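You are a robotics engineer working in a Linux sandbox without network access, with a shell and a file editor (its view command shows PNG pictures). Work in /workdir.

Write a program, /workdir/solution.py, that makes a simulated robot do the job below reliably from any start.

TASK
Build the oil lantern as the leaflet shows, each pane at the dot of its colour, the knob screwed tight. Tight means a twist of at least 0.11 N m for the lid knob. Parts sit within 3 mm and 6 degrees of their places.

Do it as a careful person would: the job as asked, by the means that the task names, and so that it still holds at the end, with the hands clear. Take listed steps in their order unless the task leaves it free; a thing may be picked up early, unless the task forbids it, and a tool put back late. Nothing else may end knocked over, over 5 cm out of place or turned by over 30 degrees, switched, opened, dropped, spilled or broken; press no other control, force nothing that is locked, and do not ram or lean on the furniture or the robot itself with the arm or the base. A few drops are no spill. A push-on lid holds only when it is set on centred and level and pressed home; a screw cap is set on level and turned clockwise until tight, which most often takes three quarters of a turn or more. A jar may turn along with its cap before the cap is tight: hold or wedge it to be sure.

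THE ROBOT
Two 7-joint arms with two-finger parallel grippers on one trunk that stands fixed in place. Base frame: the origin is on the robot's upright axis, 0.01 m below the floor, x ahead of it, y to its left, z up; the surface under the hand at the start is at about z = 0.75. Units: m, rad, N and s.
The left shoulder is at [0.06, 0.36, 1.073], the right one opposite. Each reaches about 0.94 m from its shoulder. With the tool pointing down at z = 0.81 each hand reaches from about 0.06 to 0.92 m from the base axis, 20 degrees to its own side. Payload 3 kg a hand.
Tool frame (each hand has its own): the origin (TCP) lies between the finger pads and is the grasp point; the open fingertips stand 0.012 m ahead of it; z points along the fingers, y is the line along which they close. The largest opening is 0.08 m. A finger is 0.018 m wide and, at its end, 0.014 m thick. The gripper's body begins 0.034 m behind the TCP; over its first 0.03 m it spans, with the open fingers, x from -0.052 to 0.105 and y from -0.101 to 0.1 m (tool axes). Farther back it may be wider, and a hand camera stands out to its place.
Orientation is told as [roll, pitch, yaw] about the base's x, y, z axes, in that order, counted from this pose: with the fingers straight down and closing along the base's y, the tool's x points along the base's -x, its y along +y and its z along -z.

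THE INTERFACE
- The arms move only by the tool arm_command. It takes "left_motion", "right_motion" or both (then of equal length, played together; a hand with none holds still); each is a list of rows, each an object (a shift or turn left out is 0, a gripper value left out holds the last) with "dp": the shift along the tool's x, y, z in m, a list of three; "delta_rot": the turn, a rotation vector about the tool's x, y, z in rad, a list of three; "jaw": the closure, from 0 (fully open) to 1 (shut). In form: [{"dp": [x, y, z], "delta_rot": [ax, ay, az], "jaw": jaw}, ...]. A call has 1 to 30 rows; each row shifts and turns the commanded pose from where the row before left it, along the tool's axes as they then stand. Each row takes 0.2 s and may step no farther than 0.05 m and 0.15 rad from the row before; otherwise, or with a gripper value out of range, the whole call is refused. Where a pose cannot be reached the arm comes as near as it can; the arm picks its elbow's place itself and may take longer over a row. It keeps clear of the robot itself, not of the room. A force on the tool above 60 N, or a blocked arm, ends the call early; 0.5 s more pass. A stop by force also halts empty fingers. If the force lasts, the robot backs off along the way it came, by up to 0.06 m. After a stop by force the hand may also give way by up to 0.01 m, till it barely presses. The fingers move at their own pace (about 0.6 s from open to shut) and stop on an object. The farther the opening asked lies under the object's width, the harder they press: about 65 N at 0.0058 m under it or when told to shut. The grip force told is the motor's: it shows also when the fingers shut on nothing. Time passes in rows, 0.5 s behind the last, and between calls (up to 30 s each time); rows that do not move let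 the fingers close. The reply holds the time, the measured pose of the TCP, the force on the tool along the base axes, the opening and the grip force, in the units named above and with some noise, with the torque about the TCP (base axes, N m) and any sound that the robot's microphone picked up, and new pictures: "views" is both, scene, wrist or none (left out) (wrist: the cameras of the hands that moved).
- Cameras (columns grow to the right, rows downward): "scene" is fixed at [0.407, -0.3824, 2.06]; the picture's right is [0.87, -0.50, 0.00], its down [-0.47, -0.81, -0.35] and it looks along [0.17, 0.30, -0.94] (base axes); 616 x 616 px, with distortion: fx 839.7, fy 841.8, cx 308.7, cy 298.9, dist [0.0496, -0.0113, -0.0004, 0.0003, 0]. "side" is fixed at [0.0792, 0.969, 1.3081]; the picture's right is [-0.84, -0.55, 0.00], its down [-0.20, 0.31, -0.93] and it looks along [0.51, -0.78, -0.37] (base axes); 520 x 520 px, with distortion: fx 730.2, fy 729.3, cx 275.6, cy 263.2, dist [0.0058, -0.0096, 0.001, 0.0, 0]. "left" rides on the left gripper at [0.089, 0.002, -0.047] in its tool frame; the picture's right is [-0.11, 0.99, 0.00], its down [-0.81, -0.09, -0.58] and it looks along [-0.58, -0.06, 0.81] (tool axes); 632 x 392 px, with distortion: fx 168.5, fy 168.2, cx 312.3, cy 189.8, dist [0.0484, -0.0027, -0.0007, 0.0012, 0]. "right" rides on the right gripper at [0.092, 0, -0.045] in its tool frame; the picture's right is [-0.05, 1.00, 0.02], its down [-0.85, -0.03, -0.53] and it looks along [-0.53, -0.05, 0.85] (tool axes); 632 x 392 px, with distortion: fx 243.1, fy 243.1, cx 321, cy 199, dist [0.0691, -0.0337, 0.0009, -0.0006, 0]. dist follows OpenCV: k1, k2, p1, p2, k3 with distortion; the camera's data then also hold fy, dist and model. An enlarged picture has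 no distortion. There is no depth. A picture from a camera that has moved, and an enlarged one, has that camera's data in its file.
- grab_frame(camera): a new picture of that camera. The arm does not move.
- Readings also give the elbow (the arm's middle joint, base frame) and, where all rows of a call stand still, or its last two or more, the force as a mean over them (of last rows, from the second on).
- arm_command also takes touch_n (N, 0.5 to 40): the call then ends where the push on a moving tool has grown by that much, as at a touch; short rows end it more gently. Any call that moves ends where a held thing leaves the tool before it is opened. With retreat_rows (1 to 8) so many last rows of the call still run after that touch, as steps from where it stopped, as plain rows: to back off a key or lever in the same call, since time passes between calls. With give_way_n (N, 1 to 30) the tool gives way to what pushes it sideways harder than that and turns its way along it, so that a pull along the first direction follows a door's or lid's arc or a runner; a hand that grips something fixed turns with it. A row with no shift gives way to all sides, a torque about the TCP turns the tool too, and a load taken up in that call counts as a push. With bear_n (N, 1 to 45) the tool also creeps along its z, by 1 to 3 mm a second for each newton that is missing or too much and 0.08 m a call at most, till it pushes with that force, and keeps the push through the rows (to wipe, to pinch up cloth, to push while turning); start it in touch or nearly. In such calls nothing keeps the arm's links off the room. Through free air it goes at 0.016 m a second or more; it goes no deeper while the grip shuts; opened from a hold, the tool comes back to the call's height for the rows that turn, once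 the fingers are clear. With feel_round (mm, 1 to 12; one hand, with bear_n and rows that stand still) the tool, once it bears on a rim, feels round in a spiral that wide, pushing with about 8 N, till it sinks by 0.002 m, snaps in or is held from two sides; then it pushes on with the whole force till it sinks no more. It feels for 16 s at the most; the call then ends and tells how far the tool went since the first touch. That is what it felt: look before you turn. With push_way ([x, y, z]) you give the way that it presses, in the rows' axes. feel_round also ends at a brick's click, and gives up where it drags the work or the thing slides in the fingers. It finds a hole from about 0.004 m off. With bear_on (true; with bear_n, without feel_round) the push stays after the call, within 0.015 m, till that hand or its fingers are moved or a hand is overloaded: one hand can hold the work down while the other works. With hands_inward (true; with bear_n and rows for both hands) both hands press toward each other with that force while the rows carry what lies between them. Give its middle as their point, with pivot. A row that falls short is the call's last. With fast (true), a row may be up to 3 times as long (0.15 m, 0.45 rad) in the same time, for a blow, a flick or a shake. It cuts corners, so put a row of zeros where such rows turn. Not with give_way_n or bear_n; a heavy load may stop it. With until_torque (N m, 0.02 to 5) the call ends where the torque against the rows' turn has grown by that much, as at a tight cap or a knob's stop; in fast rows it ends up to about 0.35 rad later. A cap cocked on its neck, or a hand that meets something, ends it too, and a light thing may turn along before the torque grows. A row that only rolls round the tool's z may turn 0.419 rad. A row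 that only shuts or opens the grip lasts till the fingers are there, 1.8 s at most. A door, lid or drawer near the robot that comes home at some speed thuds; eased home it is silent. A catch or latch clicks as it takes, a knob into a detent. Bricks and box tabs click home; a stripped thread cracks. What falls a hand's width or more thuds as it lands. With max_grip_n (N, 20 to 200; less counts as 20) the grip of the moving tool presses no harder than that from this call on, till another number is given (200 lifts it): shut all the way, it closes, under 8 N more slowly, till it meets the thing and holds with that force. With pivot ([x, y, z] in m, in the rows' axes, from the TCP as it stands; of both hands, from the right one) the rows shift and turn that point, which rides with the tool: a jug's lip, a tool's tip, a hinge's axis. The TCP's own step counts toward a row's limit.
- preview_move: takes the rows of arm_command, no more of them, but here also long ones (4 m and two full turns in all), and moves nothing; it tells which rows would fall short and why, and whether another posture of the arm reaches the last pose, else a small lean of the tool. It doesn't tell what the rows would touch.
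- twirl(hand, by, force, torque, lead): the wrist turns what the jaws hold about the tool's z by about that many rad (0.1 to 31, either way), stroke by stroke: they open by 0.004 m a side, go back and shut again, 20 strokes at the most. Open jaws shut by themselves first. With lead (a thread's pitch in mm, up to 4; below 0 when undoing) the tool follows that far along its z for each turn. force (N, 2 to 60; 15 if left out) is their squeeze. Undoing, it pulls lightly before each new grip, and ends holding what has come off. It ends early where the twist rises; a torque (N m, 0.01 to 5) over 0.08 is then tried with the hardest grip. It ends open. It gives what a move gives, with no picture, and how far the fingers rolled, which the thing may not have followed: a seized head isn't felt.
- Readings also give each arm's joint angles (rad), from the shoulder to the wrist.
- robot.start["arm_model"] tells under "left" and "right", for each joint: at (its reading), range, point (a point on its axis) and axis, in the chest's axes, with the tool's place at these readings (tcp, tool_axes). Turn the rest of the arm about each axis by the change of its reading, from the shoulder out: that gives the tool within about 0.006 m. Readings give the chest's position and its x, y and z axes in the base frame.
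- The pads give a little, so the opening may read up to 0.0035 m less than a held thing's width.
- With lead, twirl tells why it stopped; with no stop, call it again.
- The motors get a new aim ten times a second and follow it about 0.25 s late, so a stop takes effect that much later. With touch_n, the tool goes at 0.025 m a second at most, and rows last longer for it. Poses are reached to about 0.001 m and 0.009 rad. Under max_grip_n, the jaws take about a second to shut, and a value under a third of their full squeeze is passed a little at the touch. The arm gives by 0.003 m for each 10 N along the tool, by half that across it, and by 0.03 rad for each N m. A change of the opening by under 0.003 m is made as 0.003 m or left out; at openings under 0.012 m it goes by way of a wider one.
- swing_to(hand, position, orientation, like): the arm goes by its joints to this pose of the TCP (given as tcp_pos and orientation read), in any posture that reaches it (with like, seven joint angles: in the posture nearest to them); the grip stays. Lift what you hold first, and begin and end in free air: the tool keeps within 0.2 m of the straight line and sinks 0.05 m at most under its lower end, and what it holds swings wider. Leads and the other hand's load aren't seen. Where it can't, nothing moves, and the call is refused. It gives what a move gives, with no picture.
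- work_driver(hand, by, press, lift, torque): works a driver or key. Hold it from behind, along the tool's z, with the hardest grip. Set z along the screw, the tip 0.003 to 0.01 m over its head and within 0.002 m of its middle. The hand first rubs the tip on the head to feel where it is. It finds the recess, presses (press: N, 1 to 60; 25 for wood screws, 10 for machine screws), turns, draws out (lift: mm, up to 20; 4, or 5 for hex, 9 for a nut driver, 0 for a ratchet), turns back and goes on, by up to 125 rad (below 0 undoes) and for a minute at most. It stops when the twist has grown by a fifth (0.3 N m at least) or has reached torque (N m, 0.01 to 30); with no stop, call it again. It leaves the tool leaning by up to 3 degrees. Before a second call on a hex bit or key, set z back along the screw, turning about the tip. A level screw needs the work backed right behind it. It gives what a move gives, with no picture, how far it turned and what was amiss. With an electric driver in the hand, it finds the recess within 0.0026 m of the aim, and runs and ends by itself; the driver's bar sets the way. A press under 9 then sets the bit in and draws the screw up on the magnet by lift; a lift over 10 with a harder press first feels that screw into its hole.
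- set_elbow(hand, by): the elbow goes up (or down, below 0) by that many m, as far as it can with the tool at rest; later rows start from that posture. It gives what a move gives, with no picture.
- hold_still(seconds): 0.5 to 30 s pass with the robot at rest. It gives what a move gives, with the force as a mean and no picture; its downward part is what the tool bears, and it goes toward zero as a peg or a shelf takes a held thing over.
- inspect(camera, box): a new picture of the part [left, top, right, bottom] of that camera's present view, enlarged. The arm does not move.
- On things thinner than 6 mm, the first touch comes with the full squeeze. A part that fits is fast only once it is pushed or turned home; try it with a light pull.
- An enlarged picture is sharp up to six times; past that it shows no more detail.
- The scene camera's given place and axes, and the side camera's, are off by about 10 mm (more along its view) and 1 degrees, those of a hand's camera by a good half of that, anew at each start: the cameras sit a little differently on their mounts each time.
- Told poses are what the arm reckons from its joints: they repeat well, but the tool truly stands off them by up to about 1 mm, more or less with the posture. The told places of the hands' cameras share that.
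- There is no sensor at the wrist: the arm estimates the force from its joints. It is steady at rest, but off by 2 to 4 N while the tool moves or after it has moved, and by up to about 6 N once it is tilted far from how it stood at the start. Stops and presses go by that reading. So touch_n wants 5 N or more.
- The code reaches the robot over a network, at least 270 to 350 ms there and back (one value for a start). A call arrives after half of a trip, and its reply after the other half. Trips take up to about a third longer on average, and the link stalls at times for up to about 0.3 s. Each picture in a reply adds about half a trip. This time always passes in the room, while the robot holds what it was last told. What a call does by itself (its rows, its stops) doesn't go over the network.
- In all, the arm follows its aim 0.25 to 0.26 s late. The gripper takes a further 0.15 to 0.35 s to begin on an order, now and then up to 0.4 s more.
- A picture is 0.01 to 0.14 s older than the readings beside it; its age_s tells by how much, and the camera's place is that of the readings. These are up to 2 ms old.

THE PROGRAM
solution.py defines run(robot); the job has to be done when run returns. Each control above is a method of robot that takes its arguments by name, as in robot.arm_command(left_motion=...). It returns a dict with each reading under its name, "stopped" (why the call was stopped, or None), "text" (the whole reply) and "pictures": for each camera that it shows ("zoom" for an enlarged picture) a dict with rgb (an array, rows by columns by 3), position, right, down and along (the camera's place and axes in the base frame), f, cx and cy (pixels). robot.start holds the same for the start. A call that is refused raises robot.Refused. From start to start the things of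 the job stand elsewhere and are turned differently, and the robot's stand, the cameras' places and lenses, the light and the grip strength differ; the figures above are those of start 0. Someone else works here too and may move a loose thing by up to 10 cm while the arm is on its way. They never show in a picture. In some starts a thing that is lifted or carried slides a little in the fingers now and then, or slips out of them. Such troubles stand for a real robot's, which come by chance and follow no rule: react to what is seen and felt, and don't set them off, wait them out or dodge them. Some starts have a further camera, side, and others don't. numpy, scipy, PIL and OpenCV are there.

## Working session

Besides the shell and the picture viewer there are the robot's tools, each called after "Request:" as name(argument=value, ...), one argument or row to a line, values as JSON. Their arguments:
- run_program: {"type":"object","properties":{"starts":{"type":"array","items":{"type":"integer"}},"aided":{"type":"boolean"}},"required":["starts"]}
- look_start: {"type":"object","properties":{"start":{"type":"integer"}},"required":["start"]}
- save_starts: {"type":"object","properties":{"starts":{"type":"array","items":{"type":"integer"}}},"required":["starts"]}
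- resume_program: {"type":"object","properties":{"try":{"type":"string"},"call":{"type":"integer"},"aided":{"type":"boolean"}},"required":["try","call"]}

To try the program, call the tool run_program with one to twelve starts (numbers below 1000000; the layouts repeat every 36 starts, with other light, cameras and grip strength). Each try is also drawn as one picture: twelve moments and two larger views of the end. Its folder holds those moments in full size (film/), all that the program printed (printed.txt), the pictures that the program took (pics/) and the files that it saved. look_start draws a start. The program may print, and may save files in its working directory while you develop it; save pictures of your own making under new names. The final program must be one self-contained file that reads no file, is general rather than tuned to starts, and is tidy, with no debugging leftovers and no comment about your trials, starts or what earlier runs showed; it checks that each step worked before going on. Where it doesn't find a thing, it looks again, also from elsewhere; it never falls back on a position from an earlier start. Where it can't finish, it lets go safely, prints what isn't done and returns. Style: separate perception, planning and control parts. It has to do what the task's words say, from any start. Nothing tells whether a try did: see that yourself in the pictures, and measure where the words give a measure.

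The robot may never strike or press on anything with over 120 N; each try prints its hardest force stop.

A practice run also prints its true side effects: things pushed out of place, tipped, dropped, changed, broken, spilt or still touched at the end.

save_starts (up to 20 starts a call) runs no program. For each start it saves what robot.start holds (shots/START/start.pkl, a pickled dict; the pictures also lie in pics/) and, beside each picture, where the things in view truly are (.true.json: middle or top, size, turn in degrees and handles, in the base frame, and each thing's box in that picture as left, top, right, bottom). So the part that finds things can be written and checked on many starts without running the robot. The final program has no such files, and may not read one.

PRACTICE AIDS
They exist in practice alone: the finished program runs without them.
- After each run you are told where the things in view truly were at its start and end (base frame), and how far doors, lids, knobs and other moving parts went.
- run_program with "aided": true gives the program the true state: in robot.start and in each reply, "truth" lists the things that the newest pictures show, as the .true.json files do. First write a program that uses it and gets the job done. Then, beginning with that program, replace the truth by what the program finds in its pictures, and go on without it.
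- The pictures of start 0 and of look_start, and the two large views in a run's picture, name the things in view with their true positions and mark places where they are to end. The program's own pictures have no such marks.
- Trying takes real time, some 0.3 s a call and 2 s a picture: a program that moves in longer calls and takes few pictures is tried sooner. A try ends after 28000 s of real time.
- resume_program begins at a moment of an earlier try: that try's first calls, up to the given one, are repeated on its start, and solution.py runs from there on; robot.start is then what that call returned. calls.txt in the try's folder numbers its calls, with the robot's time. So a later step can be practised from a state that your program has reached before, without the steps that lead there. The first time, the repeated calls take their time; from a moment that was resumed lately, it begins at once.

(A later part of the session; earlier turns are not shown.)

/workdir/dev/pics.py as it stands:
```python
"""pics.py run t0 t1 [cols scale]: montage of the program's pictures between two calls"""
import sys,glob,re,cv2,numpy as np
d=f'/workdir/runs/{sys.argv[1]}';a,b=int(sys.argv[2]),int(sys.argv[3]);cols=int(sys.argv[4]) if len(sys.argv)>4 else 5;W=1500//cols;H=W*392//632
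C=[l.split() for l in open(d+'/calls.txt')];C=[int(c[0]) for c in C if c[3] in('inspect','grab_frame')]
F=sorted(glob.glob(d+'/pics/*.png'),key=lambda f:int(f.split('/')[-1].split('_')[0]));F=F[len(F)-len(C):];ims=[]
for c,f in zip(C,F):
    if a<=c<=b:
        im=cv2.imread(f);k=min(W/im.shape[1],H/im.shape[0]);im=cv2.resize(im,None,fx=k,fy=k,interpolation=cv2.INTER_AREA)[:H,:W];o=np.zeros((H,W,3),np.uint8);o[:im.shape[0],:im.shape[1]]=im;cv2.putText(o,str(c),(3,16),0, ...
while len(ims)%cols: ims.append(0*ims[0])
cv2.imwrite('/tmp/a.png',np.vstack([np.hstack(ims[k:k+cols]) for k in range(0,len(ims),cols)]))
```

```bash
cd /workdir; cat src/50_scout* src/45_body*
```

```text
# ---------------------------------------------------------------------------
# Scouting
# ---------------------------------------------------------------------------

WORK_AREA = np.array([0.65, 0, 0]), np.array([0.36, 0.62])
# Ways for a hand to look at a point: the camera's distance, and the turn and pitch of the hand.
GAUGING = [(0.38, 0, 0), (0.27, 0.9, -0.3), (0.24, 1.4, 0.1), (0.24, 2.1, 0.5), (0.24, 2.9, 0.6),
           (0.29, 0, -0.4), (0.24, -2.9, 0.6), (0.24, -2.1, 0.5), (0.24, -1.4, 0.1), (0.27, -0.9, -0.3)]
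FROM_SIDES = [(0.29, 1.3, 0.15), (0.29, 0, 0.1), (0.29, -1.3, 0.15)]
FROM_ABOVE = (0.38, 0, 0.3)
SEARCHING = [(0.5, 0.38), (0.76, 0.38), (0.74, 0.1), (0.5, 0.1)]


class Scout:
    """Finds the parts and keeps track of them; those that are doubted may have fallen over."""

    def __init__(self, body, world):
        self.body, self.world = body, world
        self.ruled_out, self.doubted = {part: [] for part in world.kit}, set()

    def frames(self):
        """Whole pictures of the work area, first from the scene camera, then from the hands."""
        self.body.park()
        yield self.body.scene, self.body.scene.frame(), WORK_AREA
        for arm, (x, y) in itertools.product(self.body.arms.values(), SEARCHING):
            middle = np.array([x, y * HANDS[arm.hand], 0])
            if self.body.look_at(arm, middle + UP * self.world.table, *FROM_ABOVE):
                yield arm.camera, arm.camera.frame(), (middle, 0.22)

    def sight_base(self, camera, guess, doubt):
        """A view of the base, its support there, and the base as it appears in it."""
        view = camera.zoom(guess, doubt + 5 * MM)
        sight = guess.middle - view.pose.p
        finds = [spot([view], guess.at(guess.pose.shifted(sight * share)), np.arange(-4, 5, 2) * DEG,
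                      doubt, 2 * MM)[0] for share in np.linspace(-1, 1, 7) * doubt / 0.4]
        seen = guess.at(best(finds)[1])
        free = freedom((3, 3, norm(sight) * 30), (1, 1, 2), view.pose.R)
        for reach in (4 * MM, 1.5 * MM):
            seen.pose = fit([view], seen, free, reach=reach)
        return view, support(view, seen), seen

    def first_sight(self):
        world = self.world
        for camera, frame, (middle, half) in self.frames():
            if not camera.arm:
                world.leaflet.pose = find_leaflet(frame, world.table)
            guesses = [Part("base", BASE, Pose(middle + UP * world.table), scale * MM)
                       for scale in (0.94, 0.98, 1.02, 1.06, 1.1)]
            _, pose, guess = best([(*spot([frame], guess, yaws_of(guess, 3 * MM), half, 3 * MM)[0], guess)
                                   for guess in guesses])
            view, score, seen = self.sight_base(camera, guess.at(pose), 15 * MM)
            if score > BASE.sure:
                return guess.at(pose), (camera, view, seen)
        raise Trouble("the base is not to be seen")

    def find_base(self):
        """Finds the base, its size and the colours of its dots, and gauges the cameras on it."""
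        world, colours = self.world, []
        guess, sight = self.first_sight()
        gauge = Gauge(guess)

        def take_in(camera, view, seen):
            base = gauge.add(camera, view, seen)
            world.found(world.base, base.pose)
            world.table, view.white = base.pose.p[2], camera.white
            world.resize(base.scale)
            colours.append(dot_colours(view, seen))

        take_in(*sight)
        for arm in self.body.arms.values():
            before = len(colours)
            for way in GAUGING:
                if self.body.look_at(arm, world.base.middle, *way):
                    doubt = (40 if len(colours) < before + 2 else 12) * MM
                    view, score, seen = self.sight_base(arm.camera, world.base, doubt)
                    if score > BASE.sure:
                        take_in(arm.camera, view, seen)
            if len(colours) < before + 4:
                raise Trouble(f"the {arm.hand} camera does not show the base well enough")
        world.dots = np.median(colours, axis=0)

    def survey(self):
        """Seeks the things that are missing, after a check on where the other loose ones are."""
        world = self.world
        if not world.missing:
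            return
        if world.dots is None:
            self.find_base()
        for camera, frame, area in self.frames():
            if not camera.arm:
                world.leaflet.pose = find_leaflet(frame, world.table)
                for part in world.others(world.leaflet):
                    if not part.seat and not world.load(part) and not self.sees(camera, part, 8 * MM):
                        world.missing.append(part)
            for part in world.kit:
                for turn in STANCES[part.shape][0][:None if part in self.doubted else 1]:
                    if part in world.missing:
                        self.seek(camera, frame, area, part, turn)
            if not world.missing:
                return
        self.doubted.update(world.missing)
        self.ruled_out[world.missing[0]].clear()
        raise Trouble(f"the {world.missing[0].name} is not to be seen")

    def seek(self, camera, frame, area, part, turn):
        """Takes a closer look at the places in a whole picture that look most like the part."""
        world = self.world
        model, others = world.looks(part)
        model = model.resting(area[0] + UP * world.table, rot(UP * part.pose.yaw) @ turn)
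        cell = np.clip(model.radius / 25, 1.6 * MM, 2.5 * MM)
        taken = level(np.vstack([other.cloud for other in others] + self.ruled_out[part]))
        room = 0.8 * max(min(model.shape.high[:2]), 9) * part.scale
        places = spot([frame], model, yaws_of(model, 1.5 * cell), area[1], cell, 20)
        places = [place for place in (model.at(pose) for _, pose in places)
                  if norm(taken - level(place.middle)).min() > room
                  and not world.behind_leaflet(place.middle) and colour_match([frame], place, others) > 0.5]
        finds = [(part.shape.sure + 0.15, None)]
        for place in places[:5]:
            view = camera.zoom(place, 20 * MM)
            score, pose = recognise(view, place, others, 6 * MM, 20 * DEG)
            finds.append((score, self.by_dots(view, pose) if part is world.base else pose))
            if score > 0.72:
                break
        if best(finds)[1]:
            world.found(part, best(finds)[1])

    def by_dots(self, view, pose):
        """Of the six ways round for the base, the one its dots show; the nearest if panes hide them."""
        def mismatch(pose):
            return -np.sum(chroma(dot_colours(view, base.at(pose))) * chroma(self.world.dots))

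        base = self.world.base
        glazed = any(pane.root is base for pane in self.world.panes)
        return min((pose @ turn for turn in symmetries(6)), key=base.pose.angle_to if glazed else mismatch)

    def map_clutter(self):
        """Notes where things stand that do not belong to the kit."""
        world, body = self.world, self.body
        body.park()
        views = [body.scene.frame()]
        for arm in body.arms.values():
            outermost = max(world.kit, key=lambda part: part.pose.p[1] * HANDS[arm.hand])
            if body.look_at(arm, np.array([0.68, outermost.pose.p[1], world.table]), *FROM_ABOVE):
                views.append(arm.camera.frame())
        world.clutter = np.vstack([find_clutter(view, world.table, world.others()) for view in views])

    def name_panes(self):
        """Tells the panes' colours, from above and from a few sides."""
        world, rack = self.world, self.world.pane_rack

        def tints(camera):
            view = camera.zoom(world.looks(rack)[0], 10 * MM)
            return [tint(view, pane, world.others(pane)) for pane in world.panes]

        arm, colours = self.body.nearest(rack.pose.p), []
        for turn in (-0.9, -0.3, 0.3, 0.9):
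            if self.body.look_at(arm, rack.middle, 0.33, turn, -0.15):
                if self.sees(arm.camera, rack, 40 * MM, 5 * DEG):
                    colours.append(tints(arm.camera))
        if len(colours) < 2:
            raise Lost(rack)
        for pane, colour in zip(world.panes, name_colours(np.median(colours, axis=0))):
            pane.name = f"{colour} pane"

    def sees(self, camera, part, half=0.0, turn=0.0):
        """Whether the part is about where it is believed to be; a hand's camera notes where exactly."""
        model, others = self.world.looks(part)
        score, pose = recognise(camera.zoom(model, half + 5 * MM), model, others, half, turn)
        if score > part.shape.sure and camera.arm:
            self.world.move(part, settled(part.at(pose), self.world.table) if part.lies else pose)
        return score > part.shape.sure

    def hidden(self, camera, part):
        """Whether the camera can show only little of the part."""
        outlook = camera.outlook
        shown, _ = seen_edges(outlook, part, self.world.others(part))
        return len(shown) < 0.25 * len(part.edges(outlook.pose.p)[0])

    def locate(self, camera, part, half=0.0, turn=0.0):
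        """Measures where a part is, after the thing that it stands on."""
        if part.seat:
            self.locate(camera, part.seat.holder if part.shape is KNOB else part.root, 5 * MM, np.pi)
            there = any(self.sees(camera, part, half + more, turn) for more in (0, 4 * MM))
        else:
            there = (self.sees(camera, part, 8 * MM, 15 * DEG)
                     or (part.shape is BASE and self.hidden(camera, part))
                     or self.sees(camera, part, 25 * MM, 20 * DEG))
        if not there:
            raise Lost(part)

    def check_grip(self, arm):
        """Measures how the held part sits in the hand."""
        model, others = self.world.looks(arm.held)
        slid = model.at(model.pose.shifted(arm.pose.R[:, 2] * model.extent / 4))
        view = arm.camera.zoom(slid, 8 * MM + model.extent / 3)
        score, pose = recognise_held(view, model.at(arm.pose @ arm.grip.inverse()), arm.pose, others)
        if score > 0.3:
            arm.held.pose, arm.grip = pose, pose.inverse() @ arm.pose

    def find_again(self, part, seats):
        """Finds a part that was moved or has slipped near its last place, or else notes it as missing."""
        if not self.look_round(part, seats):
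            self.ruled_out[part].append(part.middle)
            self.doubted.add(part)
            self.world.missing.append(part)
            raise Lost(part)

    def from_sides(self, part, margin):
        arm = self.body.nearest(part.middle)
        return [arm.camera.zoom(part, margin)
                for way in FROM_SIDES if self.body.look_at(arm, part.middle, *way)]

    def look_round(self, part, seats):
        """Seeks the part round its last place, from several sides: in one of the seats, or loose."""
        world, place = self.world, level(part.middle)
        part.seat, part.astray = None, True
        model, others = world.looks(part)
        views = self.from_sides(model.resting(place + UP * world.table, model.pose.R), 0.11)
        if not views or self.sits_in(views, part, world.free(seats)):
            return bool(views)
        finds = [recognise_from_sides(views, model, others)]
        for turns, handicap in zip(STANCES[part.shape], (0, 0.05)):
            if best(finds)[0] < 0.7:
                starts = [model.resting(place + UP * top, rot(UP * part.pose.yaw) @ turn)
                          for top in world.tops_near(part) for turn in turns]
                finds += [(score - handicap, pose) for score, pose in search(views, starts, others, 0.12)]
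        return any(self.confirm(part, pose) for score, pose in distinct(finds, 20 * MM)[:2] if score > 0.27)

    def sits_in(self, views, part, seats):
        """Whether the views show the part in one of the seats."""
        world, finds = self.world, [(part.shape.sure, None, None)]
        seats = [seat for seat in seats if norm(level(seat.pose.p - part.middle)) < 60 * MM]
        holders = [seat.holder for seat in seats]
        for holder in dict.fromkeys([holder.root for holder in holders] + holders):
            model, others = world.looks(holder)
            world.move(holder, fit(views, model, freedom((2, 2, 1), (0, 0, 2)), others, reach=4 * MM))
        for seat in seats:
            shape = ROD if part.shape is POST and not seat.turns else part.shape
            for start in Part(part.name, shape, seat.nearest(part.pose), part.scale, seat).leanings():
                score, pose = recognise_from_sides(views, start, world.others(part))
                finds.append((score * seat.holds(pose), pose, seat))
        _, pose, seat = best(finds)
        if seat:
            world.found(part, pose, seat)
        return bool(seat)

    def confirm(self, part, pose):
        """Whether close views show the loose part about in this pose, with one end up or the other."""
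        model, others = self.world.looks(part)
        model.pose = pose
        views = self.from_sides(model, 12 * MM)
        score, model.pose = recognise_either_end(views, model, others) if views else (0, pose)
        if score < model.shape.sure + 0.08:
            return False
        if part.shape is PANE and model.pose.R[2, 2] < 0:
            model.pose = model.pose.turned(np.pi * model.pose.R[:, 1], model.middle)
        pose = settled(part.at(model.pose), self.world.table)
        self.world.found(part, self.by_dots(views[0], pose) if part is self.world.base else pose)
        return True
class Body:
    """The robot as a whole: moves one hand at a time through the room."""

    def __init__(self, robot, world):
        self.world, self.scene = world, Camera(robot, "scene")
        self.arms = {hand: Arm(robot, hand) for hand in HANDS}

    def nearest(self, point):
        return min(self.arms.values(), key=lambda arm: norm(point - shoulder(arm.hand)))

    def carry(self, arm, goal, width=None):
        arm.unwind(self.world.table + 0.33)
        route = Room(self.world, arm.held).route(arm.bulk(width), arm.aim, goal)
        arm.move(*route, width=width)
        arm.raise_elbow()

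    def park(self, but=None):
        for arm in self.arms.values():
            if arm is not but and norm(arm.aim.p - parking(arm.hand).p) > 20 * MM:
                self.carry(arm, parking(arm.hand))

    def go(self, arm, goal, width=None):
        self.park(but=arm)
        self.carry(arm, goal, width)

    def go_over(self, arm, pose, width=None):
        self.go(arm, Room(self.world, arm.held).hover(arm.bulk(width), pose), width)

    def look_at(self, arm, point, distance, turn, pitch):
        """Points a hand's camera at the point, from nearer the shoulder if need be; False if it can't."""
        bulk, room = arm.bulk(FULL_OPENING), Room(self.world)
        homeward = unit(np.cross(UP, shoulder(arm.hand) - point))
        for lean, farther in ((0, 0), (0.05, 0.04), (0.2, 0.02), (0.35, 0.05), (0.5, 0.08)):
            pose = lookout(arm.camera, point, distance + farther, turn, pitch)
            pose = pose.turned(homeward * lean, point)
            if (posture_cost(arm.hand, pose) < 6 and room.gaps(bulk, pose).min() > 40 * MM
                    and bulk.lowest(pose) > self.world.table + SAFE_HEIGHT):
                with suppress(Trouble):
                    self.go(arm, pose, FULL_OPENING)
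                    return True
        return False
```

View /workdir/runs/050_start57/film.png

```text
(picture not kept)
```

```bash
cd /workdir; cat runs/050_start57/printed.txt | tail -5; grep -n "TROUBLE" runs/050_start57/log.txt | head -30; awk '$1>=400 && $1<=470' runs/050_start57/log.txt | cut -c1-170 | head -90; cd dev; python pics.py 050_start57 974 1001 3
```

```text
Stopped: the lid is not to be seen. Not done: setting in the lid, setting in the knob, tightening the knob.
                                                                                                                                                                                                                                                                                                                                                                                                                                                                                                                                                                                                                                                                                                                                                                                                                                                                                                                                                                                                                                                                                                                                                                                                                                                                                                                                                                                                                                                                                                                                                                                                                                                                                                                                                                                                                                                                                                                                                                                  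                                                                                                                                                                                                                                                                                                                                                                                                                                                                                                                                                                                                                                                                                                                                                                                                                                                                                                                                                                                                                                                                                                                                      
71:102   236 TROUBLE advance the dish is not where it was
367:444   913 TROUBLE put the blue pane does not go in
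410:489  1024 TROUBLE put the blue pane does not go in
453:531  1131 TROUBLE put the blue pane does not go in
496:574  1239 TROUBLE put the blue pane does not go in
539:618  1348 TROUBLE put the blue pane does not go in
582:663  1459 TROUBLE put the blue pane does not go in
625:709  1571 TROUBLE put the blue pane does not go in
806:921  1996 TROUBLE put the bowl is not where it was
848:973  2122 TROUBLE put the lid is not where it was
861:1001  2231 TROUBLE recover the lid is not where it was
981:1138  2410 TROUBLE recover the lid is not to be seen
1101:1275  2606 TROUBLE recover the lid is not to be seen
1225:1416  2802 TROUBLE recover the lid is not to be seen
1348:1556  2999 TROUBLE recover the lid is not to be seen
1473:1698  3196 TROUBLE recover the lid is not to be seen
1597:1839  3387 TROUBLE recover the lid is not to be seen
402   801   #158 see base 0.86 d[ 0.3  0.3 -0.1] r[-0.  0.  0.]  0.1s
403   801   #159 held blue pane 0.71 d[ 0.1 -0.1 -0. ] r[-0.2 -0.1 -2.7] true[-0.5 -0.8  0.3] 0.1s
404   804    reached [-1.   0.5 -1.8] [ 0.1 -0.  -0.1]
405   804   #160 see base 0.87 d[-0.1  0.1  0.1] r[-0. -0.  0.]  0.1s
406   804   #161 held blue pane 0.77 d[ 0.  -0.1 -0. ] r[ 0.  -0.  -0.4] true[ 0.1 -0.5  0.6] 0.1s
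409   809    settle [-0.9  0.7 -1.3] [0.1 0.  0. ]
410   812    ! right [0.6727, 0.0479, 0.9177] [-0.7, -1.0, -0.7] 0.003 stopped in row 12 (right hand): touch
410   812    touched [-0.1  1.1 83.9] [0.1 0.  0. ]
412   814   #162 see base 0.86 d[ 0.  -0.2  0.1] r[-0. -0. -0.]  0.1s
413   814   #163 held blue pane 0.79 d[0.1 0.  0. ] r[-0.  -0.   0.1] true[ 0.2 -1.3  0.5] 0.1s
414   817    settle [-0.2 -0.1  0.2] [ 0.1 -0.   0.1]
415   820    ! right [0.6742, 0.0475, 0.9176] [-0.5, -1.7, -2.1] 0.003 stopped in row 12 (right hand): touch
415   820    touched [ 0.5  0.6 83.7] [ 0.1 -0.   0.1]
417   822   #164 see base 0.87 d[ 0.3 -0.1  0.1] r[-0. -0.  0.]  0.1s
418   822   #165 held blue pane 0.75 d[ 0.   0.1 -0. ] r[ 0.1 -0.   0. ] true[-0.2 -1.5  0.1] 0.1s
419   824    settle [ 0.2 -0.1  0.4] [ 0.1 -0.   0.1]
420   828    ! right [0.6728, 0.0467, 0.9171] [0.1, -0.4, 0.3] 0.003 stopped in row 12 (right hand): touch
420   828    touched [ 0.3  0.4 83.1] [-0.4 -0.1 -0.4]
422   829   #166 see base 0.85 d[-0.3  0.1 -0.1] r[-0. -0.  0.]  0.1s
423   829   #167 held blue pane 0.75 d[ 0.1 -0.  -0. ] r[ 0.  -0.  -0.2] true[-0.4 -1.4  0.2] 0.1s
424   832    settle [ 0.  -0.2  0.3] [-0.3 -0.2 -0.1]
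425   836    ! right [0.6746, 0.0479, 0.9175] [1.0, 0.0, -3.2] 0.003 stopped in row 13 (right hand): touch
425   836    touched [ 0.2  0.7 83.6] [ 0.4 -0.3 -0.1]
426   853    ! right [0.6748, 0.0459, 0.9174] [-0.5, 1.4, 6.5] 0.003 the right tool went since the first touch: [0.0, -0.0023, -0.0003]
428   855   #168 see base 0.87 d[ 0.1  0.2 -0. ] r[-0. -0. -0.]  0.1s
429   855   #169 held blue pane 0.71 d[ 0.9  0.3 -0. ] r[ 0.2 -0.5  0.1] true[-0.1 -0.6 -0.4] 0.1s
430   857    settle [-0.1  0.4  0.1] [0.1 0.1 0.3]
431   861    ! right [0.6726, 0.0479, 0.9175] [-0.5, 0.9, -0.7] 0.003 stopped in row 12 (right hand): touch
431   861    touched [-0.3  0.1 83.6] [ 0.1  0.1 -0.2]
433   862   #170 see base 0.87 d[0.1 0.1 0. ] r[-0. -0.  0.]  0.1s
434   862   #171 held blue pane 0.76 d[ 0. -0.  0.] r[-0.1 -0.   0.1] true[-0.1 -0.5 -0.1] 0.1s
435   865    settle [-0.3 -0.4  0.1] [ 0.1  0.  -0.2]
436   868    ! right [0.6732, 0.0468, 0.9174] [1.2, -0.3, -2.0] 0.003 stopped in row 12 (right hand): touch
436   868    touched [-0.4  0.6 83.5] [ 0.2 -0.3 -0.2]
437   886    ! right [0.6755, 0.0466, 0.9175] [-1.7, -0.5, 4.1] 0.003 the right tool went since the first touch: [0.0018, -0.0009, -0.0001]
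439   888   #172 see base 0.85 d[ 0.1 -0.4  0. ] r[-0.  -0.  -0.1]  0.1s
440   888   #173 held blue pane 0.66 d[ 0.9  0.2 -0. ] r[ 0.2 -0.5 -0.1] true[ 0.3 -1.5 -0.3] 0.2s
441   890    settle [-0.6 -0.   0.1] [-0.2  0.1 -0. ]
442   894    ! right [0.674, 0.0469, 0.9172] [-0.8, 0.3, 0.9] 0.003 stopped in row 12 (right hand): touch
442   894    touched [ 0.9  0.3 83.2] [-0.2  0.1 -0. ]
443   911    ! right [0.6755, 0.0489, 0.9171] [-0.4, 0.8, 5.8] 0.003 the right tool went since the first touch: [0.0017, 0.0019, -0.0001]
444   913 TROUBLE put the blue pane does not go in
444   913 ---
446   916   #174 see pane rack 0.70 d[-0.7 -0.4 -0. ] r[ 0.   0.  -0.1]  0.1s
447   916   #175 held blue pane 0.70 d[ 0.2  1.2 -0. ] r[ 0.7 -0.1  0.1] true[ 1.6 -0.1 -0.3] 0.1s
448   923    reached [-0.4  0.4  0.7] [-0.1 -0.1  0.1]
449   923   #176 see pane rack 0.71 d[-0.3 -0.4  0.1] r[ 0. -0.  0.]  0.1s
450   923   #177 held blue pane 0.57 d[ 0.1 -0.2  0. ] r[-0.1 -0.  -0.2] true[ 0.8 -0.1  0.2] 0.1s
453   928    settle [0.3 0.1 0.4] [0.2 0.1 0.3]
454   930    ! right [0.4801, -0.0973, 0.8437] [-0.1, -0.2, -0.9] 0.003 stopped in row 7 (right hand): touch
454   930    touched [-0.6 -0.1 21.4] [-0.   0.   0.2]
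456   932   #178 see pane rack 0.72 d[-0.1  0.3  0.1] r[ 0. -0.  0.]  0.1s
457   932   #179 held blue pane 0.64 d[-0. -0.  0.] r[-0.   0.   0.1] true[ 1.3  0.4 -0.7] 0.1s
458   934    settle [0.1 0.2 0.4] [-0.   0.1  0.3]
459   937    ! right [0.4814, -0.0963, 0.8437] [-0.2, -0.4, -1.1] 0.003 stopped in row 8 (right hand): touch
459   937    touched [ 0.5 -0.2 21.3] [-0.   0.1 -0.2]
461   938   #180 see pane rack 0.73 d[ 0.1 -0.   0.1] r[ 0. -0. -0.]  0.2s
462   938   #181 held blue pane 0.65 d[-0.1  0.   0. ] r[0.  0.1 0.1] true[ 1.4  0.5 -0.7] 0.1s
463   941    settle [-0. -0.  0.] [-0.   0.1 -0.1]
464   943    ! right [0.4809, -0.0975, 0.8436] [-0.9, -0.1, -0.9] 0.003 stopped in row 8 (right hand): touch
464   943    touched [ 0.4  0.1 21.2] [-0.   0.1 -0.1]
466   945   #182 see pane rack 0.71 d[-0.2 -0.1 -0.1] r[ 0. -0.  0.]  0.1s
467   945   #183 held blue pane 0.61 d[ 0.1 -0.2  0. ] r[-0.1 -0.  -0.2] true[ 0.8  0.1 -0.4] 0.1s
468   947    settle [-0.3 -0.1 -0.5] [-0.1  0.1  0.1]
469   950    ! right [0.4812, -0.0957, 0.8437] [-1.1, 1.6, -0.2] 0.003 stopped in row 8 (right hand): touch
469   950    touched [ 0.3 -0.3 21.4] [-0.1  0.1  0.1]
470   967    ! right [0.4802, -0.0952, 0.8435] [-0.3, -1.5, 7.9] 0.003 the right tool went since the first touch: [-0.0016, 0.0004, -0.0004]
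```

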